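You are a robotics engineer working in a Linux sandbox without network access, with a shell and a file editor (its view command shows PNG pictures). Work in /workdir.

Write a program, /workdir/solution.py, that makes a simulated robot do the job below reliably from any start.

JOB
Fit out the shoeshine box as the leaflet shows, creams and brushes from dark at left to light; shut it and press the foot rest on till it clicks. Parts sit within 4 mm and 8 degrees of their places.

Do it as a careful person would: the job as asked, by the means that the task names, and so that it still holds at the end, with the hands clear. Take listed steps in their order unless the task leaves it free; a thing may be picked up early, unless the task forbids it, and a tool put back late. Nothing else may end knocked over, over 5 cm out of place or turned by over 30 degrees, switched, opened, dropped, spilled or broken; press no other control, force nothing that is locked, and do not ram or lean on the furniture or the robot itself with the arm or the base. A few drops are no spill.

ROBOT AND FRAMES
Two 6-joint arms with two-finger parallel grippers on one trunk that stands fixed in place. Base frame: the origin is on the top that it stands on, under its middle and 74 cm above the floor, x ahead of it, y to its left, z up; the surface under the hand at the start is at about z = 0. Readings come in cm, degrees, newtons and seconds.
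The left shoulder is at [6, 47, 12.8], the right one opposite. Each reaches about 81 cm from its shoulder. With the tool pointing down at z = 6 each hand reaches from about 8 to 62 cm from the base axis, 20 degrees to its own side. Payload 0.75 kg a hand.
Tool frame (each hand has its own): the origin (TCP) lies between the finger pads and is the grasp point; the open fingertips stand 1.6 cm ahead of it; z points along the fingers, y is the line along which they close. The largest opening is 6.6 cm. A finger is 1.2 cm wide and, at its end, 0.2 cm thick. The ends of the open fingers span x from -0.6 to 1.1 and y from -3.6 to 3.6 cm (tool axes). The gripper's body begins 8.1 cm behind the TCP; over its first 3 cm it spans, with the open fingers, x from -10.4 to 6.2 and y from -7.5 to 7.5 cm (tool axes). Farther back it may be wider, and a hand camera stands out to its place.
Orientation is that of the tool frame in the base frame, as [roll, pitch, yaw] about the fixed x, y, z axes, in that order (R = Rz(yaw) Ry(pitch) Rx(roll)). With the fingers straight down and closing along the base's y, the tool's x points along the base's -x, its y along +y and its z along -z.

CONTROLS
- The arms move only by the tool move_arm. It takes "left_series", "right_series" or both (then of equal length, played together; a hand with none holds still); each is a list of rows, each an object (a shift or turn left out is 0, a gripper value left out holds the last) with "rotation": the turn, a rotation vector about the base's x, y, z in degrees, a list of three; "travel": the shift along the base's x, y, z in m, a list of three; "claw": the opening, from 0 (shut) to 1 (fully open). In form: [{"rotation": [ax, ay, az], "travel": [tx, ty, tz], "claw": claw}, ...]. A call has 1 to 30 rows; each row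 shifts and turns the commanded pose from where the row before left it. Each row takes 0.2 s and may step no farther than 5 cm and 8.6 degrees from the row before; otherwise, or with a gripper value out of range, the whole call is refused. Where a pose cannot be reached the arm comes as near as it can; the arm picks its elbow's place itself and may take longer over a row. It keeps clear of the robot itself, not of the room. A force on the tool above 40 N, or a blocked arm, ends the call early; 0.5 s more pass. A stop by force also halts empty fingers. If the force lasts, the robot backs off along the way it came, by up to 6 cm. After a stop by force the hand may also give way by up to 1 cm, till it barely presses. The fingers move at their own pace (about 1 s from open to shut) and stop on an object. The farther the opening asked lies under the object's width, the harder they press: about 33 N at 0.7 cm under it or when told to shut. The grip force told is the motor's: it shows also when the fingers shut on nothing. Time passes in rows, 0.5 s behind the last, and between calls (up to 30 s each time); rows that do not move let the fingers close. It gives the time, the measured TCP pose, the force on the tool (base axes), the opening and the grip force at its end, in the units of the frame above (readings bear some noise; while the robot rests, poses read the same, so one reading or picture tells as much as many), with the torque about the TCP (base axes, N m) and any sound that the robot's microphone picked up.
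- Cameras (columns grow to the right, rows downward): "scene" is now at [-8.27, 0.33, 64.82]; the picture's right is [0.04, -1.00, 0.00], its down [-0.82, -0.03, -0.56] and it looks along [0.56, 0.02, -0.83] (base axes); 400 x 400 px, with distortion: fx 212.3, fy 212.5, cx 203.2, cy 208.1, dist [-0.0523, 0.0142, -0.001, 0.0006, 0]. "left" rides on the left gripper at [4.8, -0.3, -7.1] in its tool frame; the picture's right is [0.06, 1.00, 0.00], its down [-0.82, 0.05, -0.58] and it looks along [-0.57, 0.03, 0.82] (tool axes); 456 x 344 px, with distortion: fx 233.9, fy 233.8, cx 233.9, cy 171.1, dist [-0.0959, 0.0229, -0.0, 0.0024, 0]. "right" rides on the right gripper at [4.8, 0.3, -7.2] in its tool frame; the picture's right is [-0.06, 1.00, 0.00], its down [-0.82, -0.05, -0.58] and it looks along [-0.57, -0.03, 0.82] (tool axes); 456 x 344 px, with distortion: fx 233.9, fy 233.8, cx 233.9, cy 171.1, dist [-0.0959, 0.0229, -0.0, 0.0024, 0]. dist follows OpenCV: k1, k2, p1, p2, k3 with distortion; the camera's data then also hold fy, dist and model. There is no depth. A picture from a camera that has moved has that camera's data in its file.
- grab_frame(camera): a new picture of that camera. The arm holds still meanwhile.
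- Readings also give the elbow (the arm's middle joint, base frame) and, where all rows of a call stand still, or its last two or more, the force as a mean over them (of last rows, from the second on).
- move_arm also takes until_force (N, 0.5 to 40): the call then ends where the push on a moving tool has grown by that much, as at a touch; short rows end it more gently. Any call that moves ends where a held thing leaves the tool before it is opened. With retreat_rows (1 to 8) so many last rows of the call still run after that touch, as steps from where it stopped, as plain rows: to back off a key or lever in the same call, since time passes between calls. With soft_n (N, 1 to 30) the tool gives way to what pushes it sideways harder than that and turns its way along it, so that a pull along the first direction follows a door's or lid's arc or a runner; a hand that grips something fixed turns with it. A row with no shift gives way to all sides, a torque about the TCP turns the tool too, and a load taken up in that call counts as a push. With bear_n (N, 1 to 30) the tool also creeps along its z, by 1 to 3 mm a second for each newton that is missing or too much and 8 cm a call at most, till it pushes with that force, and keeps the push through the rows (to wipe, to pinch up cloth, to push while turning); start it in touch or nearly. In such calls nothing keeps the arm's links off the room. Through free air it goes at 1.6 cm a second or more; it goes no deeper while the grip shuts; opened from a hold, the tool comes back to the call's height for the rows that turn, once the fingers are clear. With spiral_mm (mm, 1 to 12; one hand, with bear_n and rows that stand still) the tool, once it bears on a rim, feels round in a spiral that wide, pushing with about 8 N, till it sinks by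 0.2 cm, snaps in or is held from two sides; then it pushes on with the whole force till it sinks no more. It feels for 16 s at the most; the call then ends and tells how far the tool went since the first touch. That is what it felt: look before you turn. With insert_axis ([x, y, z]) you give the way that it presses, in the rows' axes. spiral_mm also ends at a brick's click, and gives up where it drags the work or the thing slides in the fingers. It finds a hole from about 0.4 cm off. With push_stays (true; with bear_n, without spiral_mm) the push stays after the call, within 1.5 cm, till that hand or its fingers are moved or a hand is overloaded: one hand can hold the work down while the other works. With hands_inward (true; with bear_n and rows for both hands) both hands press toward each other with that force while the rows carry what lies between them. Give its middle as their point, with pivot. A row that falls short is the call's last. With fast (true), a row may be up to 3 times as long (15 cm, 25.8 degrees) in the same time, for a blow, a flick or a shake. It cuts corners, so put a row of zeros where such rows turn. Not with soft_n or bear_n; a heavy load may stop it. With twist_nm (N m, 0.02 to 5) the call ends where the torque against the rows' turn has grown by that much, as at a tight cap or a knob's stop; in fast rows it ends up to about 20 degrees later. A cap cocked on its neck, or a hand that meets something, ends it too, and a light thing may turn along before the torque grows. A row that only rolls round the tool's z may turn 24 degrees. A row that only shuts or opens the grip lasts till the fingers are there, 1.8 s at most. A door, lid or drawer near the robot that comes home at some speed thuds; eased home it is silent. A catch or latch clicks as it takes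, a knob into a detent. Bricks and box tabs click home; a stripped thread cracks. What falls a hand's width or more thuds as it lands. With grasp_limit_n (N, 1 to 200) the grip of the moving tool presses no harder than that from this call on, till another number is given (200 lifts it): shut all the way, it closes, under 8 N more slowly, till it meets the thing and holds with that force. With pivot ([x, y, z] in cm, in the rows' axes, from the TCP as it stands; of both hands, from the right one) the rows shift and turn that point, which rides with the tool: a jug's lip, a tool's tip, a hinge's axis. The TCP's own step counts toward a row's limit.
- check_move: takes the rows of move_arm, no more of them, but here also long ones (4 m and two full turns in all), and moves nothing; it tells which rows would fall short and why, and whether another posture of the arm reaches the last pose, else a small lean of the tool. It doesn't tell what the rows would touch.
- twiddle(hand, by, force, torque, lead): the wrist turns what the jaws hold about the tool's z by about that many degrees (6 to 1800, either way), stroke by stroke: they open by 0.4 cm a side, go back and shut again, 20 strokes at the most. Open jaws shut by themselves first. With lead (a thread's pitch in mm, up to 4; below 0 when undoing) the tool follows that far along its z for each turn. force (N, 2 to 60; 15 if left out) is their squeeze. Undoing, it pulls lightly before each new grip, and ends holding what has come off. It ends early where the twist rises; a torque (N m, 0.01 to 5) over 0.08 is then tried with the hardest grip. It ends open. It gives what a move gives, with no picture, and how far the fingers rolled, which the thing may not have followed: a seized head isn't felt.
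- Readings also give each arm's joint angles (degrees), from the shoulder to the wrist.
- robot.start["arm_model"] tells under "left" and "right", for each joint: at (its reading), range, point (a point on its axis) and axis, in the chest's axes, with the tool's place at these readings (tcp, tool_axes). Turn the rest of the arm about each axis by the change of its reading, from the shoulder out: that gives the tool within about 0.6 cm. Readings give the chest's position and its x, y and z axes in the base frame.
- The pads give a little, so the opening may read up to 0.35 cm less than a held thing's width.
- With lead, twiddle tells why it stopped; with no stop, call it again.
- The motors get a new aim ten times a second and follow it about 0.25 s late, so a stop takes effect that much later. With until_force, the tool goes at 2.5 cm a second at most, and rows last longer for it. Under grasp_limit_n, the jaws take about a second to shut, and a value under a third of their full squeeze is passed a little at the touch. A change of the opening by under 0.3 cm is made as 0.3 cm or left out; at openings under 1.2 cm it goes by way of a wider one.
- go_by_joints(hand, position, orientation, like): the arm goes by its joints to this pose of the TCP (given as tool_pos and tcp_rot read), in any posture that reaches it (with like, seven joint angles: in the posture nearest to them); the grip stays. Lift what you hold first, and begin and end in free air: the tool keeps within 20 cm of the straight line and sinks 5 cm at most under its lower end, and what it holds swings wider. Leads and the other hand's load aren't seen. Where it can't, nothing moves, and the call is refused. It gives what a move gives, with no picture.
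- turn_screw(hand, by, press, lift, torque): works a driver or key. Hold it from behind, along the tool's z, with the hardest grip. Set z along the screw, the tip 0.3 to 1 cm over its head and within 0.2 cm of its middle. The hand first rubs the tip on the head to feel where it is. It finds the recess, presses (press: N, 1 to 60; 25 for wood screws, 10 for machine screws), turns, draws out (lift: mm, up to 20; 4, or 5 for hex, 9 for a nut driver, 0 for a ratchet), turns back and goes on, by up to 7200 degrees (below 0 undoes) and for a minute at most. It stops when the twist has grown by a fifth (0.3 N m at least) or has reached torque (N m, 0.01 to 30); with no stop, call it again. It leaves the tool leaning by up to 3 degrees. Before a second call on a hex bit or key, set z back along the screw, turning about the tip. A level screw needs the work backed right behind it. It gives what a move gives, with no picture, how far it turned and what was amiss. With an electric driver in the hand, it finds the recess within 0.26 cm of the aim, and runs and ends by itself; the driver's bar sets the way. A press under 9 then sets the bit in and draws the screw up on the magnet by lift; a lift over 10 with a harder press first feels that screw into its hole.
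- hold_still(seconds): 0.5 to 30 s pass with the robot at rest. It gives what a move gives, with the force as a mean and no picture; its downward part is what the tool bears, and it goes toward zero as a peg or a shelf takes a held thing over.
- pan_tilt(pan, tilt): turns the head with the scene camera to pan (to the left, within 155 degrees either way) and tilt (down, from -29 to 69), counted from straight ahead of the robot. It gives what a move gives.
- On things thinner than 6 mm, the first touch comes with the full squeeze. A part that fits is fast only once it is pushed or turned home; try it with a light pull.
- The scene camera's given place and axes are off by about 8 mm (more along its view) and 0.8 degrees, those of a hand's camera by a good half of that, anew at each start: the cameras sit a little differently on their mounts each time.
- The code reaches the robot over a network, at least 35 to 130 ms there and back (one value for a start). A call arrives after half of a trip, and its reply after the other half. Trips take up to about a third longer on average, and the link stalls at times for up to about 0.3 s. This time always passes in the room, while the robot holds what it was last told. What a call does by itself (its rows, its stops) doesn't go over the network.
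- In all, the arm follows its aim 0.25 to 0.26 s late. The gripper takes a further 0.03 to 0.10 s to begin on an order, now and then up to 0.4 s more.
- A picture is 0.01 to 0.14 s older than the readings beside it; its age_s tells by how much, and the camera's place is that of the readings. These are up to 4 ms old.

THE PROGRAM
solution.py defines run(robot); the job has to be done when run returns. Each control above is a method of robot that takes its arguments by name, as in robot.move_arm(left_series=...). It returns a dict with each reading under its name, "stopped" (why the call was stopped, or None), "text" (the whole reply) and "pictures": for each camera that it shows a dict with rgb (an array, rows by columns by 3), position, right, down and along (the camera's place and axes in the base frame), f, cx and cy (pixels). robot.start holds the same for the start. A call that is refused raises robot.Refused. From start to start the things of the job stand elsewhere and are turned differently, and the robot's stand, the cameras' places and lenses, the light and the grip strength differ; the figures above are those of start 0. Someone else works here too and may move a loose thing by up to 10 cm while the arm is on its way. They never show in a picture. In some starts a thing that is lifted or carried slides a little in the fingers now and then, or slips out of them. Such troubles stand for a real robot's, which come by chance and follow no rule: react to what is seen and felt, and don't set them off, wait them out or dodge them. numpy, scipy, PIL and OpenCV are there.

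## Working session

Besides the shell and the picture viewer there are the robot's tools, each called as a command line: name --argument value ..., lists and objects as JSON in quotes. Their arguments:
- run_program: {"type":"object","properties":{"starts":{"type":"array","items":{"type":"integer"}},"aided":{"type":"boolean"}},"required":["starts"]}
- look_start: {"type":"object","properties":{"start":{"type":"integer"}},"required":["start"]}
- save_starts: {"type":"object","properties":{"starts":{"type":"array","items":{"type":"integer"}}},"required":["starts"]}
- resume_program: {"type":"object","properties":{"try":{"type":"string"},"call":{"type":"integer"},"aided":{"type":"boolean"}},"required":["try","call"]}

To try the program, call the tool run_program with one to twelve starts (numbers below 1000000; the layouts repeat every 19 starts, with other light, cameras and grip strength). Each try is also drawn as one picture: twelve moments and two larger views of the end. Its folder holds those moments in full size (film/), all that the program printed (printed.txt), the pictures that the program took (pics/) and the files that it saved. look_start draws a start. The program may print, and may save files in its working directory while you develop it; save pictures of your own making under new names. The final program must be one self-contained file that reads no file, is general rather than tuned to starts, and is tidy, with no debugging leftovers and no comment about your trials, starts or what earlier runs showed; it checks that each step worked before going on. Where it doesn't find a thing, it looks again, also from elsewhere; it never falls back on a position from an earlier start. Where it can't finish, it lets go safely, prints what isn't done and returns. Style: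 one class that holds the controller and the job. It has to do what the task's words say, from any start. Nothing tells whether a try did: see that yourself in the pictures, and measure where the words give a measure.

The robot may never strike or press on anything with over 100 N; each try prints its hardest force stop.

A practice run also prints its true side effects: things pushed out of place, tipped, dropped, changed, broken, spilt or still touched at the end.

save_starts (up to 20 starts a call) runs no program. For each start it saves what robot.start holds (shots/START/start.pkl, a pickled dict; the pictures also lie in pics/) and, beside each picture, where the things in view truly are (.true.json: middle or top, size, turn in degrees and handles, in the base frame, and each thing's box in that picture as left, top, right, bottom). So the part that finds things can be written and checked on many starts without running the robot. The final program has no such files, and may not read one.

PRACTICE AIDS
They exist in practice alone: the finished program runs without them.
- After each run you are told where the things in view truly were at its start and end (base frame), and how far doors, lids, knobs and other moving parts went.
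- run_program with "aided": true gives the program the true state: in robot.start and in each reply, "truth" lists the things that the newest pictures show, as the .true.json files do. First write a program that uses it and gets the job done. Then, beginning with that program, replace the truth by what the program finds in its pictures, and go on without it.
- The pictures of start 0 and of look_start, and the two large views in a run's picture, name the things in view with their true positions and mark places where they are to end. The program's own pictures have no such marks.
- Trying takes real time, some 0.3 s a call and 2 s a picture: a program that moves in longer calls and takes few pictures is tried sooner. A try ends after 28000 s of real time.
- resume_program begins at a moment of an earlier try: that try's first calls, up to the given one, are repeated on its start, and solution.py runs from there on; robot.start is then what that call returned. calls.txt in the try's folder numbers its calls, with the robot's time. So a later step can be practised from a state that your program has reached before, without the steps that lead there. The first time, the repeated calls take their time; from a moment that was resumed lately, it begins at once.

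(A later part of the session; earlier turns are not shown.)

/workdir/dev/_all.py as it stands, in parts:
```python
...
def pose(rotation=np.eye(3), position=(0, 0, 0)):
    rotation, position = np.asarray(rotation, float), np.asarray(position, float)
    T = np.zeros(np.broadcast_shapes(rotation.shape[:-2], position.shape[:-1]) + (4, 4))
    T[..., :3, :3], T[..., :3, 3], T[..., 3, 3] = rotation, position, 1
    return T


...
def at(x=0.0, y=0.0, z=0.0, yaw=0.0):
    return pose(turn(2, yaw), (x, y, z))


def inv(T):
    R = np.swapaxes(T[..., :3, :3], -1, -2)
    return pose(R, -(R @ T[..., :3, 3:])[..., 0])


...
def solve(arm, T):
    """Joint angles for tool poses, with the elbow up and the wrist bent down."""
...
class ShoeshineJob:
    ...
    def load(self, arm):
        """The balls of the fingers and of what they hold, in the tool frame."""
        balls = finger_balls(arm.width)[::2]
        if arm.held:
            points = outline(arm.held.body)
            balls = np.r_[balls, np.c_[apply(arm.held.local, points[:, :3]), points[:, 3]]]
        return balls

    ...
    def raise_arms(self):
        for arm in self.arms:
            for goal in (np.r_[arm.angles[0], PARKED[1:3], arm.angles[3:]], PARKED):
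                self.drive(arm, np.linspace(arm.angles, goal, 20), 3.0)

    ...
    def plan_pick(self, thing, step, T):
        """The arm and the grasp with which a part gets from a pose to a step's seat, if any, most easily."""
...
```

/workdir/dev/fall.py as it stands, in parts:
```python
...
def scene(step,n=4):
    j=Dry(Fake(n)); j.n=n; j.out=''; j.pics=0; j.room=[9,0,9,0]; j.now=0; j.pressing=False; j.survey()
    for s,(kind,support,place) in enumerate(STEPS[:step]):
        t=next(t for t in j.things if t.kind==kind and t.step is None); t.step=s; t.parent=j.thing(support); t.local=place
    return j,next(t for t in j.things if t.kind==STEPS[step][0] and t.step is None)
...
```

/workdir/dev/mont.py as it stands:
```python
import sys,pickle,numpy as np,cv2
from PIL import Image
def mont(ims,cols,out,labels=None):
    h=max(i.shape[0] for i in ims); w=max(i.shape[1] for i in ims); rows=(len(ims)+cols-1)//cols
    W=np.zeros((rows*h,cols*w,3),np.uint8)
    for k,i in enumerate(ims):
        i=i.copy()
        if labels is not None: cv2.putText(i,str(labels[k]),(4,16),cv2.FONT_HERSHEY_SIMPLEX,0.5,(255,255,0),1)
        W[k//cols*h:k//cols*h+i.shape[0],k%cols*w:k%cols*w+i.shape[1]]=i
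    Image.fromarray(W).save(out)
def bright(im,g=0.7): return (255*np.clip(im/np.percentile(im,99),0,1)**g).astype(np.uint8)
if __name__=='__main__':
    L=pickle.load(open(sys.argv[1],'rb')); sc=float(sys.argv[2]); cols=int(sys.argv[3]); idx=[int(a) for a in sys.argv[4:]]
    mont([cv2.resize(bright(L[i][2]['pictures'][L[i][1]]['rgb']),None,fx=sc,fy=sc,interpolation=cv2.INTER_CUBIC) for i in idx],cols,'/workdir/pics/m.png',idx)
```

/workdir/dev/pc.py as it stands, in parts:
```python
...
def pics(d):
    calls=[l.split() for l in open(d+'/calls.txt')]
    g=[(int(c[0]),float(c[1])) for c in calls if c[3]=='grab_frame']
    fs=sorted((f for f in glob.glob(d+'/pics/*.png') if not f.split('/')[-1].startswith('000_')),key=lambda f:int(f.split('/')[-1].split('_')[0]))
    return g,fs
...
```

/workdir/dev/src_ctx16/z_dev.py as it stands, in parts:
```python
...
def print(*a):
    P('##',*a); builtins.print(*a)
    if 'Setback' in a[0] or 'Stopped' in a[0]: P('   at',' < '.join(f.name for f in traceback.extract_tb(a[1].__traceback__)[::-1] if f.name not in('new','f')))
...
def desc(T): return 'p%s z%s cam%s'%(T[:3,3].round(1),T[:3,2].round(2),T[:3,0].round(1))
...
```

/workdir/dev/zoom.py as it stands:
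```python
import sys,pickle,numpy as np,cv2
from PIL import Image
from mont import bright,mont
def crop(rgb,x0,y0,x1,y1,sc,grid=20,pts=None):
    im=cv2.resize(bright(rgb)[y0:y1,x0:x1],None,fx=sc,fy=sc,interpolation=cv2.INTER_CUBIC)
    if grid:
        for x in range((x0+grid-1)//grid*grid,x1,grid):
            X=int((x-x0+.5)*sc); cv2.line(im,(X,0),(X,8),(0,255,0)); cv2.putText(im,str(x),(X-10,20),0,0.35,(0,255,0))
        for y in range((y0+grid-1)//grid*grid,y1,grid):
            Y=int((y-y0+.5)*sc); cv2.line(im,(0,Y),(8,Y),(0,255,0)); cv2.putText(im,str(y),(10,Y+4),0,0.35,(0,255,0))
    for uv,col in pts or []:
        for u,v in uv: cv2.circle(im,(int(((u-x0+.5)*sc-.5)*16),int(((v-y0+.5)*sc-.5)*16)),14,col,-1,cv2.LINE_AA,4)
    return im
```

```bash
cd /workdir && cat src/f_job.py
```

```text
# ------------------------------------------------------------- the controller

PLAY = 0.7 * np.array([0.25, 0.85, 0.7, 0.2, 0.3, 0.25])  # how far friction holds each joint back
ARM_DOUBT = (1, 1, 1, 3, 3, 3, 1)  # the offsets of the six joints, and the sag
DRIFT = 0.12 ** 2 * np.array([0.3, 0.5, 0.5, 1, 1, 1, 0.1])  # the variance that a long move adds to these
MOUNT_DOUBT = (0.3, 0.3, 0.55, 0.45, 0.45, 0.45)
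HEAD_DOUBT = (0.6, 0.6, 0.9, 0.7, 0.7, 0.7)
PARKED = np.array([0, -5, 72, 0, 85, 0])
LAID_OUT = at(yaw=45)  # things are at first taken to stand upright, with a yaw between -45 and 135
GAZES = ((0, 56), (0, 66), (0, 44), (30, 56), (-30, 56))
SLIDES = 1.2 * np.array([0 * X, X, -X, Z, -Z])  # where a part that has slid is looked for, in the tool frame
PUSH = 1.1  # how far the hand is commanded beyond a touch while it feels a part in
SWING = 0.02  # a part held off its middle lands nearer to the hand by this share of its overhang
SETBACKS = 8  # for one step, before the job is given up


def sag(arm, q):
    """How hard the hand's weight pulls on each joint."""
    heights = links(arm, q[..., None, :] + 0.01 * np.eye(7, 6, -1))[2][..., 2, 3]
    return (heights[..., :1] - heights[..., 1:]) / 0.01


def tool_reading(reply, name):
    rotation = Rotation.from_euler("xyz", reply[name + "_tcp_rot"], degrees=True)
    return pose(rotation.as_matrix(), reply[name + "_tool_pos"])


def arm_at_start(start, name):
    """An arm's geometry, its state and its camera's given mount."""
    arm = arm_geometry(start["arm_model"][name], np.array(start["chest position"]))
    arm.name, arm.held, arm.width = name, None, start[name + "_gripper_width"]
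    arm.reading = arm.command = solve(arm, tool_reading(start, name))
    arm.lead, arm.side, arm.adrift = np.zeros(6), np.zeros(6), True
    arm.lens = camera(start["pictures"][name])
    arm.mount = inv(tool_reading(start, name)) @ arm.lens.given
    return arm


def foot_corners(body):
    return body.half * np.array([(1, 1, 0), (-1, 1, 0), (1, -1, 0), (-1, -1, 0)])


def has_slid(thing, planned, slack=1.0):
    return norm(twist(at(*-PINCH) @ thing.local @ inv(planned) @ at(*PINCH)) / (0.5, 0.5, 0.5, 4, 4, 4)) > slack


def in_hand(thing, slide, swing, rock=0.0):
    """The covariance of a held part's pose: it may slide and swing between the pads, and rock if it is round."""
    rock += 0.3 * swing * (thing.body.solids[0].form == "drum")
    return spread((slide, 0.06 * rock, slide, rock, swing, rock), inv(thing.local) @ at(*PINCH))


class ShoeshineJob:
    """Keeps track of the scene, moves the arms and works through the leaflet's steps.

    Whatever goes wrong raises a RuntimeError; the hands then draw back, the scene is
    looked over again, and the step goes on from where things are."""

    def __init__(self, robot):
        self.robot, self.random = robot, np.random.default_rng(0)
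        self.done, self.setbacks, self.clicked = set(), 0, False
        self.inspections = [range(LID_STEP), range(LID_STEP, len(STEPS))]
        self.troubles = (RuntimeError, ValueError, LookupError, robot.Refused)
        self.moved, self.posts, self.last_seen, self.reached_for, self.surveyed = set(), [], None, None, False
        self.arms = [arm_at_start(robot.start, name) for name in HANDS]
        self.arms[0].other, self.arms[1].other = self.arms[::-1]
        self.clear_filter()

    # ------------------------------------------------------------ the filter

    def clear_filter(self):
        """Know nothing but the robot's own figures and the table."""
        self.covariance, self.nodes, self.things = np.zeros((0, 0)), [], []
        for arm in self.arms:
            arm.index, arm.errors = self.extend(np.diag(np.square(ARM_DOUBT))), np.zeros(7)
            arm.eye = self.add_node(arm, arm.mount, spread(MOUNT_DOUBT), name=arm.name)
            self.refresh(arm)
        given = camera(self.robot.start["pictures"]["scene"]).given
        self.head = self.add_node(None, given, spread(HEAD_DOUBT), name="scene", given=given)
        self.add_thing("table", SHAPES["table"], at(), np.zeros((6, 6)))

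    def extend(self, covariance):
        size = len(self.covariance)
        self.covariance = block_diag(self.covariance, covariance)
        return slice(size, len(self.covariance))

    def add_node(self, parent, local, covariance, **fields):
        """A frame whose uncertain pose is given in its parent's frame."""
        node = SimpleNamespace(parent=parent, local=local, index=self.extend(covariance), **fields)
        self.nodes.append(node)
        return node

    def add_thing(self, kind, body, local, covariance):
        """A thing that was lost comes back as the same frame, so what sits on it comes along."""
        lost = [node for node in self.nodes if getattr(node, "kind", None) == kind and node.lost]
        thing = lost[0] if lost else self.add_node(None, local, covariance, kind=kind)
        thing.body, thing.step, thing.lost, thing.sure = body, None, False, kind not in WANTED
        thing.misses, thing.votes, thing.quality = 0, 0.0, None
        self.things.append(thing)
        return thing

    def forget(self, thing):
        """A thing is not where it was thought to be, and has to be found again."""
        thing.parent, thing.local = None, self.place_of(thing)
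        self.last_seen = apply(thing.local, thing.body.centre)[0]
        self.things = [other for other in self.things if other is not thing]
        self.done.discard(thing.step)
        thing.lost = True

    def thing(self, kind):
        for thing in self.things:
            if thing.kind == kind:
                return thing
        raise RuntimeError(f"the {kind} is not to be seen")

    def missing(self):
        return list(WANTED - Counter(thing.kind for thing in self.things))

    def in_doubt(self):
        """The kinds of things that are missing, unsure or moved; with a part in hand, only the large ones."""
        kinds = {*self.missing(), *(thing.kind for thing in self.things if not thing.sure), *self.moved}
        return sorted(kinds & set(LARGE if any(arm.held for arm in self.arms) else WANTED))

    def offsets(self, arm, q):
        return arm.errors[:6] + arm.errors[6] * sag(arm, q)

    def refresh(self, arm):
        """Where the arm truly is, and how that depends on its errors."""
        arm.angles = arm.reading + self.offsets(arm, arm.reading)
        arm.upper_pose, arm.fore_pose, arm.pose = links(arm, arm.angles)
        moved = links(arm, arm.angles + 0.001 * np.eye(6))[2] @ inv(arm.pose)
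        rates = np.array([twist(T) for T in moved]).T / 0.001
        arm.slopes = np.c_[rates, rates @ sag(arm, arm.reading)]

    def note(self, arm, tool):
        """Take in a new reading of the tool's pose; the offsets drift as the joints move."""
        reading = solve(arm, tool)
        self.loosen(arm, np.diag(DRIFT * min(norm(reading - arm.reading) / 60, 1)))
        arm.reading = reading
        self.refresh(arm)

    def is_arm(self, node):
        return any(node is arm for arm in self.arms)

    def place_of(self, node):
        if node is None:
            return at()
        return node.pose if self.is_arm(node) else self.place_of(node.parent) @ node.local

    def slopes(self, node):
        """How a frame moves, in the base frame, with the filter's errors."""
        if node is None:
            return np.zeros((6, len(self.covariance)))
        H = self.slopes(None if self.is_arm(node) else node.parent)
        H[:, node.index] = node.slopes if self.is_arm(node) else adjoint(self.place_of(node))
        return H

    def relative_slopes(self, node, other):
        return adjoint(inv(self.place_of(node))) @ (self.slopes(node) - self.slopes(other))

    def reset(self, thing, parent, local, covariance):
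        thing.parent, thing.local = parent, local
        self.covariance[thing.index] = self.covariance[:, thing.index] = 0
        self.covariance[thing.index, thing.index] = covariance

    def loosen(self, thing, covariance):
        self.covariance[thing.index, thing.index] += covariance

    def update(self, H, root, u, information):
        change, self.covariance = learnt(self.covariance, H, root, u, information)
        for node in self.nodes:
            node.local = node.local @ motion(change[node.index])
        for arm in self.arms:
            arm.errors = arm.errors + change[arm.index]
            self.refresh(arm)

    # ---------------------------------------------------------------- seeing

    def bodies(self, *without):
        return [(t.body, self.place_of(t)) for t in self.things if all(t is not w for w in without)]

    def arm_bodies(self, arm, grown=0.0):
        return [(fingers_shape(round(arm.width, 1), grown), arm.pose), (link_shape(PALM, 3 * grown), arm.pose),
                (link_shape(FOREARM, 6 * grown), arm.fore_pose),
                (link_shape(UPPER_ARM, 6 * grown), arm.upper_pose)]

    def robot_in_view(self, eye):
        return [item for arm in self.arms
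                for item in (self.arm_bodies(arm, 0.06)[:1] if arm.eye is eye else self.arm_bodies(arm, 0.25))]

    def scenery(self, eye, *without):
        """All that a camera may see, in its own frame."""
        return seen_from(self.place_of(eye), self.bodies(*without) + self.robot_in_view(eye))

    def stray(self, thing):
        """The covariance of what may have happened to a thing unnoticed."""
        if self.is_arm(thing.parent):
            return in_hand(thing, 0.6, 9)
        if thing.parent and HANDLING[thing.kind].gate:
            return spread((0.15, 0.15, 1.0, 4, 1.5, 1), at(*thing.body.centre))
        doubt = (0.4, 0.4, 1.0, 4, 4, 4) if thing.parent else (0.9, 0.9, 0.02, 0.1, 0.1, 3)
        return lying(thing.body, self.place_of(thing), doubt)

    def mishaps(self, thing):
        """Poses far from the expected one: a held part may have swung, a seated one may have stuck."""
        if self.is_arm(thing.parent):
            return at(*PINCH) @ pose(turn(1, np.outer((1, -1), (20, 40, 60, 80)).ravel())) @ at(*-PINCH) @ thing.local
        return shifted(thing.local, np.outer((2, 4), Z)) if thing.parent else []

    def fit_to(self, cam, eye, thing, others, extra=0):
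        """Fit a thing to a picture within its doubt; a fit far beyond that has no merit."""
        H, T = self.relative_slopes(thing, eye), inv(self.place_of(eye)) @ self.place_of(thing)
        blur = 0.012 + (0.003 if eye is self.head else 0.0012) * norm(apply(T, thing.body.centre)[0])
        noise = spread([blur] * 3 + [np.degrees(blur / norm(thing.body.half))] * 3, at(*thing.body.centre))
        fit = align(cam, thing.body, T, H @ self.covariance @ H.T + noise + extra, others)
        if fit:
            fit.slopes, fit.start, fit.leap = H, thing.local, fit.u @ fit.u
            fit.merit = fit.quality * (fit.leap < 25)
        return fit

    def wide_fit(self, cam, eye, thing, others, starts, bar, gain):
        """The best fit from some poses with much doubt, if it beats a bar and its colours gain this much."""
        expected, fits = thing.local, []
        for start in starts:
            thing.local = start
            fits.append(self.fit_to(cam, eye, thing, others, self.stray(thing)))
        thing.local = expected
        fit = max((f for f in fits if f and f.amount > 10), key=lambda f: f.merit - 0.01 * f.leap, default=None)
        if not fit or fit.merit - 0.01 * fit.leap < bar:
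            return None
        old, new = (evidence(cam, thing.body, T, others).gain
                    for T in (inv(self.place_of(eye)) @ self.place_of(thing), fit.pose))
        return fit if new > old + gain else None

    def may_wander(self, thing, eye):
        """Whether a thing is loose and this camera could tell where it went.

        Only the head sees all the leaflet, and a hand that holds a part sees too little beside it."""
        if eye is not self.head and (thing.kind == "leaflet" or eye.parent.held):
            return False
        return thing.parent is None and thing.kind != "board"

    def measure(self, cam, eye, thing, keen=False):
        """Learn from a thing's fit, searching more widely if it is poor; its quality is None if little shows.

        Held and seated parts are searched for most widely in a keen look, one that is taken for their sake."""
        others, held = self.scenery(eye, thing), self.is_arm(thing.parent)
        fit, searches = self.fit_to(cam, eye, thing, others), []
        merit, shows = (fit.merit, fit.amount > 10) if fit else (0.0, False)
        if keen and held or shows and merit < 0.42 and (keen or self.may_wander(thing, eye)):
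            starts = (thing.local, *(self.mishaps(thing) if keen and merit < 0.42 else ()))
            searches.append((starts, max(0.44, merit + 0.1) if keen else max(0.55, merit + 0.2), -0.15))
        if held and shows and merit < 0.62 and eye is not self.head:
            searches.append((shifted(thing.local, SLIDES), max(0.48, merit + 0.1), 0.3))
        wider = filter(None, (self.wide_fit(cam, eye, thing, others, *search) for search in searches))
        if best := max(wider, key=lambda each: each.merit, default=None):
            fit, merit, thing.local = best, best.merit, best.start
            self.loosen(thing, self.stray(thing))
        if merit > 0.33:
            self.update(fit.slopes, fit.root, fit.u, fit.information)
        thing.quality = merit * (merit > 0.33) if fit and fit.amount > 8 else None

    def look(self, eye, last=None, keen=False):
        """Take a picture and measure all things in it, the surest first and the one that matters last."""
        cam = camera(self.robot.grab_frame(camera=eye.name)["pictures"][eye.name])
        if eye is self.head:
            eye.local, eye.given = cam.given @ inv(eye.given) @ eye.local, cam.given
        else:
            self.note(eye.parent, cam.given @ inv(eye.parent.mount))
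        balance(cam, self.scenery(eye))
        for thing in sorted(self.things[1:], key=lambda t: (t is last, t.kind != "box", -norm(t.body.half))):
            self.measure(cam, eye, thing, keen and thing is last)
        for thing in [thing for thing in self.things if thing.kind in WANTED and self.may_wander(thing, eye)]:
            if thing.quality == 0:
                self.question(cam, eye, thing)
            elif thing.quality and not thing.sure and eye is not self.head:
                self.confirm(cam, eye, thing)
        return cam

    def question(self, cam, eye, thing):
        """A loose thing does not fit the picture: see whether it stands elsewhere or is gone."""
        view, T, others = self.place_of(eye), self.place_of(thing), self.scenery(eye, thing)
        here = evidence(cam, thing.body, inv(view) @ T, others)
        if here.pixels < 60 or here.share < 0.2:
            return

        def ground(points, margin):
            return np.where(norm(points[:, :2] - T[:2, 3]) < 14 + margin, 0, -np.inf)

        rests = shifted(T, -T[:3, 3] * (1, 1, 0))[None]
        fit = find(sight(cam, view, others), thing.body, rests, ground)
        if convincing(fit, thing.kind):
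            if apart(thing.body, T, fit.rest) > 1.5:
                self.moved.add(thing.kind)
                thing.sure, thing.votes = False, 0.0
            self.adopt(eye, thing, fit)
        elif here.gain < -0.3:
            thing.sure = False

    def adopt(self, eye, thing, fit):
        """Put a thing where a search has found it; of ways round that look alike, it keeps its former one."""
        flip = flip_toward(thing.body, fit.rest, self.place_of(thing), self.whim(np.zeros(4)))
        rest = fit.rest @ flip
        tilt = 0.08 if rest[2, 2] > 0.999 else 2
        self.reset(thing, None, rest, lying(thing.body, rest, (4, 4, tilt / 4, tilt, tilt, 15)))
        H, slack = self.relative_slopes(thing, eye), 0.1 + 0.015 * norm(thing.body.half)
        root = np.linalg.cholesky(H @ self.covariance @ H.T + spread([slack] * 3 + [1.5] * 3, at(*thing.body.centre)))
        error = twist(inv(rest) @ fit.place @ flip)
        self.update(H, root, np.linalg.solve(root, error), 1e3 * np.eye(6))

    def ground(self, kinds):
        """A function for the height of the topmost of these things under points."""
        floors = [(t.body.solids[0], self.place_of(t)) for t in self.things if t.kind in kinds]

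        def heights(points, margin):
            levels = np.full(len(points), -np.inf)
            for floor, T in floors:
                over = (np.abs(apply(inv(T), points) - floor.centre)[:, :2] < floor.half[:2] + margin).all(1)
                levels[over] = np.maximum(levels[over], T[2, 3] + floor.centre[2] + floor.half[2])
            return levels
        return heights

    def sought(self, kind):
        """The body, the attitudes and the ground with which a missing thing is searched for."""
        if kind in ("board", "leaflet") or kind == "box" and self.surveyed:
            return SHAPES[kind], at()[None], self.ground(["table"] + ["board"] * (kind == "box"))
        if self.surveyed:
            return SHAPES[kind], rests_of(kind), self.ground(("table", "board", "box", "lid"))
        body = shape(SHAPES[kind].solids + STANDS[kind].solids) if kind in STANDS else SHAPES[kind]
        return body, at()[None], self.ground(["board"])

    def spot(self, cam, eye, kinds):
        """Search a picture for missing things; the best explanations are taken first."""
        while kinds := [kind for kind in kinds if kind in self.missing()]:
            seen = sight(cam, self.place_of(eye), self.scenery(eye))
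            wants = {kind: self.sought(kind) for kind in kinds}
            fits = {kind: find(seen, *wants[kind]) for kind in kinds}
            kinds = sorted((k for k in kinds if convincing(fits[k], k)), key=lambda k: -fits[k].score)
            for kind in kinds:
                body, fit = wants[kind][0], fits[kind]
                if kind == kinds[0] or evidence(cam, body, fit.pose, self.scenery(eye)).gain > 0.7 * fit.seen.gain:
                    self.adopt(eye, self.add_thing(kind, body, LAID_OUT, np.zeros((6, 6))), fit)

    def spot_again(self, pictures, eye):
        """Search the latest pictures together for missing things; gives a place worth another look, if any."""
        while self.missing():
            sights = [sight(cam, view, seen_from(view, self.bodies() + robot)) for cam, view, robot in pictures]
            fits = [(fit, kind) for kind in self.missing()
                    if (fit := find_together(sights, *self.sought(kind))) and fit.promising]
            if not fits:
                break
            fit, kind = max(fits, key=lambda each: each[0].score)
            if not fit.sure or fit.views < 3:
                return apply(fit.place, SHAPES[kind].centre)[0]
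            thing = self.add_thing(kind, SHAPES[kind], LAID_OUT, np.zeros((6, 6)))
            self.adopt(eye, thing, fit)
            thing.sure = True
        return None

    def confirm(self, cam, eye, thing):
        """Judge a thing by a further picture, also the other way round."""
        seen = SimpleNamespace(cam=cam, view=self.place_of(eye), others=self.scenery(eye, thing))
        T = self.place_of(thing)
        fit, two_ways = judge(seen, thing.body, T), apart(thing.body, T, turned_round(thing.body, T)) > 0.6
        turned = two_ways and judge(seen, thing.body, turned_round(thing.body, T))
        if fit and turned:
            thing.votes += fit.score - turned.score
            if thing.votes < 0:
                thing.votes, fit = -thing.votes, turned
                self.adopt(eye, thing, fit)
        thing.sure = convincing(fit, thing.kind, 0.6) and (not two_ways or thing.votes > 0.1 * fit.score)

    def check_mount(self, arm, cam):
        """The open fingers show where the camera sits on the hand; of several fits, the darkest outline counts."""
        fingers, fits = fingers_shape(round(arm.width, 2), sections=2), []
        H = -adjoint(inv(arm.pose)) @ (self.slopes(arm.eye) - self.slopes(arm))
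        covariance = H @ self.covariance @ H.T + spread([0.02] * 3 + [0.1] * 3)
        doubt = np.sqrt(np.diag(self.covariance)[arm.eye.index][:3])
        shifts = 1.3 * doubt * np.array(spots(*[(0, -1, 1)] * 3))[:27 if norm(doubt) > 0.3 else 1]
        for mount in arm.eye.local @ pose(position=shifts):
            fit = align(cam, fingers, inv(mount), covariance, [])
            if fit and fit.quality > 0.3:
                shift = norm((mount - arm.eye.local)[:3, 3])
                fits.append((darkness(cam, fingers, fit.pose) - 0.01 * shift, mount, fit))
        if fits:
            _, arm.eye.local, fit = max(fits, key=lambda each: each[0])
            self.update(H, fit.root, fit.u, fit.information)

    def go_and_see(self, target, last=None):
        """Bring a free hand's camera high over a point, not where it has just been, and take a picture."""
        obstacles = self.bodies() + [(OVER_BOARD, self.place_of(self.thing("board")))]
        best = (np.inf, None, None)
        for arm in (arm for arm in self.arms if not arm.held):
            tools = viewpoints(arm.eye.local, target, (23, 28), (10, 25, 40)).reshape(-1, 4, 4)
            costs = (reach_cost(arm, [tools], WIDEST, obstacles, (1.5, 4)) + self.random.uniform(0, 0.6, len(tools))
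                     + 0.003 * norm(solve(arm, tools) - PARKED)
                     + sum(np.exp(-(norm(tools[:, :3, 3] - post) / 12) ** 2) for post in self.posts[-3:]))
            best = min(best, (costs.min(), arm, tools[costs.argmin()]), key=lambda option: option[0])
        if best[1] is None:
            return self.look(self.head, last, keen=True), self.head
        _, arm, tool = best
        self.posts.append(tool[:3, 3])
        self.park(arm.other)
        self.set_opening(arm, WIDEST)
        self.travel(arm, solve(arm, tool))
        return self.look(arm.eye, last, keen=True), arm.eye

    def overview(self):
        """Find the large things with the head's camera, turning the head if need be."""
        for thing in [thing for thing in self.things if thing.kind == "leaflet" and not thing.sure]:
            self.forget(thing)
        for pan, tilt in 2 * GAZES:
            if not set(LARGE[:2]) & set(self.missing()):
                return
            self.robot.pan_tilt(pan=pan, tilt=tilt)
            cam = self.look(self.head)
            for kind in LARGE:
                if kind == "board" or "board" not in self.missing():
                    self.spot(cam, self.head, [kind])
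            for thing in self.things[:0:-1]:
                self.measure(cam, self.head, thing)
                thing.sure |= thing.kind in LARGE[:2]
        raise RuntimeError("the board or the leaflet is not to be seen")

    def search_points(self):
        """Where to look for missing things: near the last sight first, then all over the board."""
        board = self.place_of(self.thing("board"))[:3, 3]
        points = [board + (x, y, 2) for x, y in ((0, -4), (0, 27), (0, -24), (9, 22), (9, -8), (-8, 25), (-8, -5))]
        if self.last_seen is not None:
            near = self.last_seen * (1, 1, 0) + np.array([(0, 0, 2), (0, 10, 2), (0, -10, 2), (9, 0, 2), (-9, 0, 2)])
            points = [*near, *points, *(board + (x, y, 0) for x in (-20, 10) for y in (-42, -15, 15, 45))]
        return points

    def take_stock(self):
        """Look around until all things are found, and each is borne out by further pictures."""
        self.overview()
        points, pictures, hint, hints = self.search_points(), [], None, 0
        for count in range(2 * len(points) + 12):
            self.overview()
            self.moved.clear()
            if not self.in_doubt():
                return
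            unsure = [thing for thing in self.things if not thing.sure and thing.kind in self.in_doubt()]
            doubted = unsure[0] if unsure and (count >= 3 or self.surveyed or not self.missing()) else None
            if doubted:
                target = apply(self.place_of(doubted), doubted.body.centre)[0]
            elif hint is not None and hints < 4:
                target, hints = hint, hints + 1
            else:
                target, points, hints = points[0], points[1:] + points[:1], 0
            cam, eye = self.go_and_see(target, doubted)
            if doubted and not doubted.sure:
                doubted.misses += 1
                if doubted.misses > (2 if doubted.quality else 0):
                    self.forget(doubted)
                    points = self.search_points() if self.surveyed else points
            if self.surveyed:
                pictures = pictures[-3:] + [(cam, self.place_of(eye), self.robot_in_view(eye))]
                hint = self.spot_again(pictures, eye)
            else:
                misfits = [thing.kind for thing in self.things if thing.quality == 0 and thing.kind != "leaflet"]
                if (len(misfits) > 2 or "box" in misfits) and self.setbacks < SETBACKS / 2:
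                    raise RuntimeError("the pictures do not agree on: " + ", ".join(misfits))
                if eye.parent:
                    self.check_mount(eye.parent, cam)
                self.spot(cam, eye, list(WANTED))
        raise RuntimeError("not found: " + ", ".join(self.in_doubt()))

    def survey(self):
        """Find everything for the first time; from then on a stand is a thing of its own."""
        self.clear_filter()
        for arm in self.arms:
            self.check_mount(arm, arm.lens)
        self.take_stock()
        for thing in [thing for thing in self.things if thing.kind in STANDS]:
            thing.body = SHAPES[thing.kind]
            self.add_thing("stand", STANDS[thing.kind], thing.local, spread((0.15, 0.15, 0.02, 0.1, 0.1, 0.5)))
        self.surveyed, self.setbacks = True, 0

    def check_scene(self):
        if self.in_doubt():
            raise RuntimeError("not where it was: " + ", ".join(self.in_doubt()))
```

```bash
cd /workdir && cat dev/dry.py; ls runs/054_start142/pics | tail -12; cat dev/pc.py; cat build.sh
```

```text
# dry.py STARTS... : planning only, with true poses and a perfect robot. env V=1 verbose
exec(open('/workdir/dev/lib.py').read())
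V=os.environ.get('V'); JIT=float(os.environ.get('JIT',0))
class Fake:
    class Refused(Exception): pass
    def __init__(s,n):
        s.start=start(n); s.T={h:tool_reading(s.start,h) for h in HANDS}; s.w={h:6.61 for h in HANDS}; s.t=0; s.n=0; s.hold=0
    def out(s):
        s.t+=.5; s.n+=1; o=dict(stopped=None,text='')
        for h in HANDS: o.update({h+'_tcp_rot':Rotation.from_matrix(s.T[h][:3,:3]).as_euler('xyz',degrees=True),h+'_tool_pos':s.T[h][:3,3],h+'_gripper_width':s.w[h],h+'_joint angles':[1]*7})
        return o
    def go_by_joints(s,hand,position,orientation,like):
        s.T[hand]=pose(Rotation.from_euler('xyz',orientation,degrees=True).as_matrix(),position); return s.out()
    def pan_tilt(s,**k): return s.out()
    def move_arm(s,**k):
        for h in HANDS:
            for r in k.get(h+'_series',[]):
                s.t+=.2; s.T[h]=pose(motion(np.r_[0,0,0,r.get('rotation',[0,0,0])])[:3,:3]@s.T[h][:3,:3],s.T[h][:3,3]+100*np.array(r.get('travel',[0,0,0])))
                if 'claw' in r: s.w[h]=r['claw']*6.61 or s.hold
        return s.out()
PLAY=PLAY*0+1e-6
def desc(T): return 'p%s z%s'%(T[:3,3].round(1),T[:3,2].round(2))
class Dry(ShoeshineJob):
    def look(s,eye,last=None,keen=False):
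        s.pics+=1
        for t in s.things: t.quality=.7
    def survey(s):
        r=np.random.default_rng(s.n)
        for k,T in sorted(layout(s.n)[1:],key=lambda e:e[0]!='board'):
            T=T@at(*r.normal(size=2)*JIT,0,r.normal()*JIT*2)
            s.add_thing(k,SHAPES[k],T,np.zeros((6,6))).sure=True
            if k in STANDS: s.add_thing('stand',STANDS[k],T,np.zeros((6,6)))
        s.surveyed=True
    def take_stock(s):
        for t in s.nodes:
            if getattr(t,'lost',0): s.add_thing(t.kind,t.body,None,None); t.parent,t.local=None,t.was; t.sure=True
        for t in s.things: t.sure=True
    def forget(s,t): t.was=s.place_of(t); t.was[2,3]=.9; super().forget(t)
    def take_hold(s,p):
        s.robot.hold=p.width; s.out+=p.arm.name[0].upper(); s.costs.append(p.cost)
        if V: print('  take',p.arm.name,'%.2f'%p.cost,desc(s.place_of(p.thing)@p.tool),solve(p.arm,s.place_of(p.thing)@p.tool).round())
        return super().take_hold(p)
    def feel_in(s,t,step,rel): s.glide(t.parent,s.aim(t,step,rel,HANDLING[t.kind].gate+1.5)); s.glide(t.parent,s.aim(t,step,rel,rel[2,3])); return True
    def let_go(s,t,step,rel):
        if V: print('  put',t.parent.name,twist(rel),desc(t.parent.pose),t.parent.angles.round())
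        s.out+='(%.1f%s)'%(s.costs[0],'' if rel[2,3]<.35 else ' d%.1f'%rel[2,3]); super().let_go(t,step,rel); t.local=STEPS[step][2]
    def press(s,*a): s.robot.hold=0; s.pressing=True; super().press(*a); s.clicked=True; s.pressing=False
    def do_step(s,step):
        s.out+=' %d:'%step; s.costs=[]; s.now=step
        if V: print('STEP',step)
        super().do_step(step)
    def send(s,arm,commands):
        if s.surveyed and not s.pressing:
            u,f,t=links(arm,np.array(commands)); B=s.bodies(arm.held)
            r=arm_clearance(B,u,f).min(); p=clearance(B,t,PALM_BALLS,3).min()
            if r<s.room[0]: s.room[:2]=r,s.now
            if p<s.room[2]: s.room[2:]=p,s.now
        super().send(arm,commands)
    def watch_posts(s,*a):
        r=super().watch_posts(*a)
        if len(r)<3: s.out+='!w%d'%len(r)
        return r
_p=print
for n in map(int,sys.argv[1:]):
    j=Dry(Fake(n)); j.n=n; j.out=''; j.pics=0; j.room=[9,0,9,0]; j.now=0; j.pressing=False; t0=time.time()
    def print(*a):
        if V: _p(*a)
        elif 'Setback' in a[0]: j.out+='['+str(a[1])[:22]+']'
        elif 'Not' in a[0]: j.out+=' FAIL'
    j.run(); _p(n,j.out,'| arm %.1f@%d palm %.1f@%d'%tuple(j.room),'t',round(j.robot.t),'pics',j.pics,'cpu',round(time.time()-t0),flush=True)
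573_left.json
573_left.png
576_left.json
576_left.png
579_scene.json
579_scene.png
580_left.json
580_left.png
582_left.json
582_left.png
589_left.json
589_left.png
# pictures of a try by call number: pc.py RUNDIR CALL,CALL [crop]
import sys,glob
from PIL import Image
def pics(d):
    calls=[l.split() for l in open(d+'/calls.txt')]
    g=[(int(c[0]),float(c[1])) for c in calls if c[3]=='grab_frame']
    fs=sorted((f for f in glob.glob(d+'/pics/*.png') if not f.split('/')[-1].startswith('000_')),key=lambda f:int(f.split('/')[-1].split('_')[0]))
    return g,fs
if __name__=='__main__':
    g,fs=pics(sys.argv[1]); print(len(g),len(fs))
    m={n:f for (n,t),f in zip(g,fs)}
    sel=[m[int(n)] for n in sys.argv[2].split(',')]; print(sel)
    im=Image.new('RGB',(912*min(2,len(sel)),688*((len(sel)+1)//2)))
    for i,f in enumerate(sel): im.paste(Image.open(f).resize((912,688),Image.LANCZOS),(i%2*912,i//2*688))
    im.save('pics/m.png')
#!/bin/bash
# build.sh [dev 'CKPT=None;LAST=13;SKIP=()']
cd /workdir; cat src/[a-y]_*.py > solution.py
if [ "$1" = dev ]; then echo "CKPT=None;RECOVER=False;LAST=13;SKIP=();DROPS=();EXP=None;$2" >> solution.py; cat src/z_dev.py >> solution.py; fi
python3 -m py_compile solution.py && wc -l solution.py
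```

```bash
cd /workdir && cat dev/lib.py | head -40; python3 dev/pc.py runs/054_start142 533,540; python3 - <<'E'
import json,glob,sys
sys.path.insert(0,'dev')
from pc import pics
g,fs=pics('runs/054_start142')
for (n,t),f in zip(g,fs):
    if n>=515:
        j=json.load(open(f[:-3]+'json')); print(n,f.split('/')[-1],{k:j[k] for k in('position','right','down','along')})
E
```

```text
import sys,pickle,json,time,glob,os
_src=''.join(open(f).read() for f in sorted(glob.glob('/workdir/src/[a-y]_*.py')))
open('/workdir/dev/_all.py','w').write(_src)
exec(compile(_src,'/workdir/dev/_all.py','exec'))
from zoom import crop
from mont import mont
np.set_printoptions(precision=2,suppress=True,linewidth=220)
def start(s): return pickle.load(open(f'/workdir/shots/{s}/start.pkl','rb'))
def truth(s): return json.load(open(f'/workdir/shots/{s}/pics/000_scene.true.json'))['things']
LAYOUT=[('table',0,0,0,0),('board',50.5,3.85,0,0),('box',47,-.5,.9,0),('lid',50.5,-29.8,.9,90),('long divider',63,-1,.9,0),('short divider',39,21,.9,90),('short divider',39,26,.9,90),('short divider',39,31,.9,90),('black cream',49,30.5,.9,0),('brown cream',49,38.5,.9,0),('white cream',49,22.5,.9,0),('black brush',63.2,37.5,.9,0),('cream brush',56,37.5,.9,0),('dauber',56.5,21,.9,0),('dauber',56.5,27,.9,0),('shoe horn',39,39,.9,0),('foot rest',63.3,23.1,.9,0)]
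def leaflet(s):
    t=[t for t in truth(s) if 'leaflet' in t['name']][0]; return at(*t['centre'][:2],0,t['yaw']-90)
def layout(s): return [(k,at(*v)) for k,*v in LAYOUT]+[('leaflet',leaflet(s))]
def draw(rgb,fits,box=None,sc=1):
    pts=[]
    for f in fits:
        if f is not None: e=f.edges; pts+=[(e.pixel[e.found>0.4],(0,255,0)),(e.pixel[e.found<=0.4],(255,0,255))]
    return crop(rgb,*(box or (0,0,rgb.shape[1],rgb.shape[0])),sc,0,pts)
195 195
['runs/054_start142/pics/582_left.png', 'runs/054_start142/pics/589_left.png']
516 565_scene.png {'position': [-8.31, 0.01, 64.77], 'right': [0.0013, -1.0, 0.0], 'down': [-0.8287, -0.0011, -0.5597], 'along': [0.5597, 0.0008, -0.8287]}
517 566_left.png {'position': [63.37, 40.09, 6.42], 'right': [0.9951, 0.0923, -0.0337], 'down': [0.0196, 0.1493, 0.9886], 'along': [0.0962, -0.9845, 0.1468]}
519 568_scene.png {'position': [-8.31, 0.01, 64.77], 'right': [0.0014, -1.0, 0.0], 'down': [-0.8287, -0.0011, -0.5597], 'along': [0.5597, 0.0008, -0.8287]}
522 571_left.png {'position': [47.48, 30.52, 23.06], 'right': [0.2528, 0.8915, -0.3757], 'down': [0.6772, 0.1143, 0.7269], 'along': [0.6909, -0.4382, -0.5749]}
524 573_left.png {'position': [43.55, 13.12, 23.72], 'right': [-0.4503, 0.8797, -0.1524], 'down': [0.4998, 0.3898, 0.7734], 'along': [0.7399, 0.2721, -0.6152]}
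527 576_left.png {'position': [64.0, 36.81, 24.16], 'right': [0.5322, -0.6505, 0.542], 'down': [-0.7898, -0.1508, 0.5946], 'along': [-0.305, -0.7444, -0.594]}
530 579_scene.png {'position': [-8.31, 0.01, 64.77], 'right': [0.0014, -1.0, 0.0], 'down': [-0.8287, -0.0011, -0.5597], 'along': [0.5597, 0.0008, -0.8287]}
531 580_left.png {'position': [58.89, 23.28, 15.67], 'right': [0.9898, 0.0685, 0.1251], 'down': [-0.051, -0.6493, 0.7589], 'along': [0.1332, -0.7574, -0.6392]}
533 582_left.png {'position': [59.12, 23.19, 11.78], 'right': [0.9921, 0.0688, 0.1048], 'down': [-0.0334, -0.6605, 0.75], 'along': [0.1208, -0.7477, -0.6529]}
540 589_left.png {'position': [59.26, 22.34, 12.21], 'right': [0.9931, 0.0596, 0.1003], 'down': [-0.0357, -0.6632, 0.7476], 'along': [0.1111, -0.7461, -0.6565]}
```

```bash
cd /workdir && cat > dev/n1.py <<'E'
__name__='x'
exec(open('/workdir/dev/fall.py').read())
j,t=scene(10,142%19 if not os.path.exists('/workdir/shots/142') else 142)
arm=j.arms[0]
c=json.load(open('/workdir/runs/054_start142/pics/589_left.json'))
C=pose(np.array([c['right'],c['down'],c['along']]).T,c['position'])
T=C@inv(arm.mount); print(desc(T),solve(arm,T))
j.raise_arms()
for x,y,yaw in ((62,18,15),(62,18,-15),(61.5,18,7),(61.5,18.5,-7)):
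    P=at(x,y,.9,yaw); p=j.plan_pick(t,10,P); print(x,y,yaw,p.cost,p.arm.name,desc(P@p.tool),solve(p.arm,P@p.tool).round())
E
python3 dev/n1.py; ls shots | tr '\n' ' ' | head -c 600; python3 dev/pc.py runs/054_start142 527,531,533,540
```

```text
p[60.3 16.2  6.4] z[ 0.11 -0.23 -0.97] [-26.77  56.56  30.94  -9.01  80.75  64.45]
62 18 15 inf left p[63.  14.4  1.6] z[-0.26  0.97  0.  ] [-40.  87.  11.  79. 144.  77.]
62 18 -15 inf left p[61.  14.4  1.6] z[0.26 0.97 0.  ] [-46.  88.  11.  85. 121.  80.]
61.5 18 7 inf left p[62.  14.3  1.6] z[-0.12  0.99  0.  ] [-42.  87.  11.  81. 138.  78.]
61.5 18.5 -7 inf left p[61.  14.8  1.6] z[0.12 0.99 0.  ] [-45.  87.  11.  83. 127.  79.]
0 1 10 11 12 13 14 15 16 17 18 2 3 4 5 500 501 502 503 504 505 506 507 508 509 510 511 512 513 514 515 516 517 518 519 520 521 522 523 524 525 526 527 528 529 530 531 532 533 534 535 536 537 538 6 7 77 8 9 195 195
['runs/054_start142/pics/576_left.png', 'runs/054_start142/pics/580_left.png', 'runs/054_start142/pics/582_left.png', 'runs/054_start142/pics/589_left.png']
```

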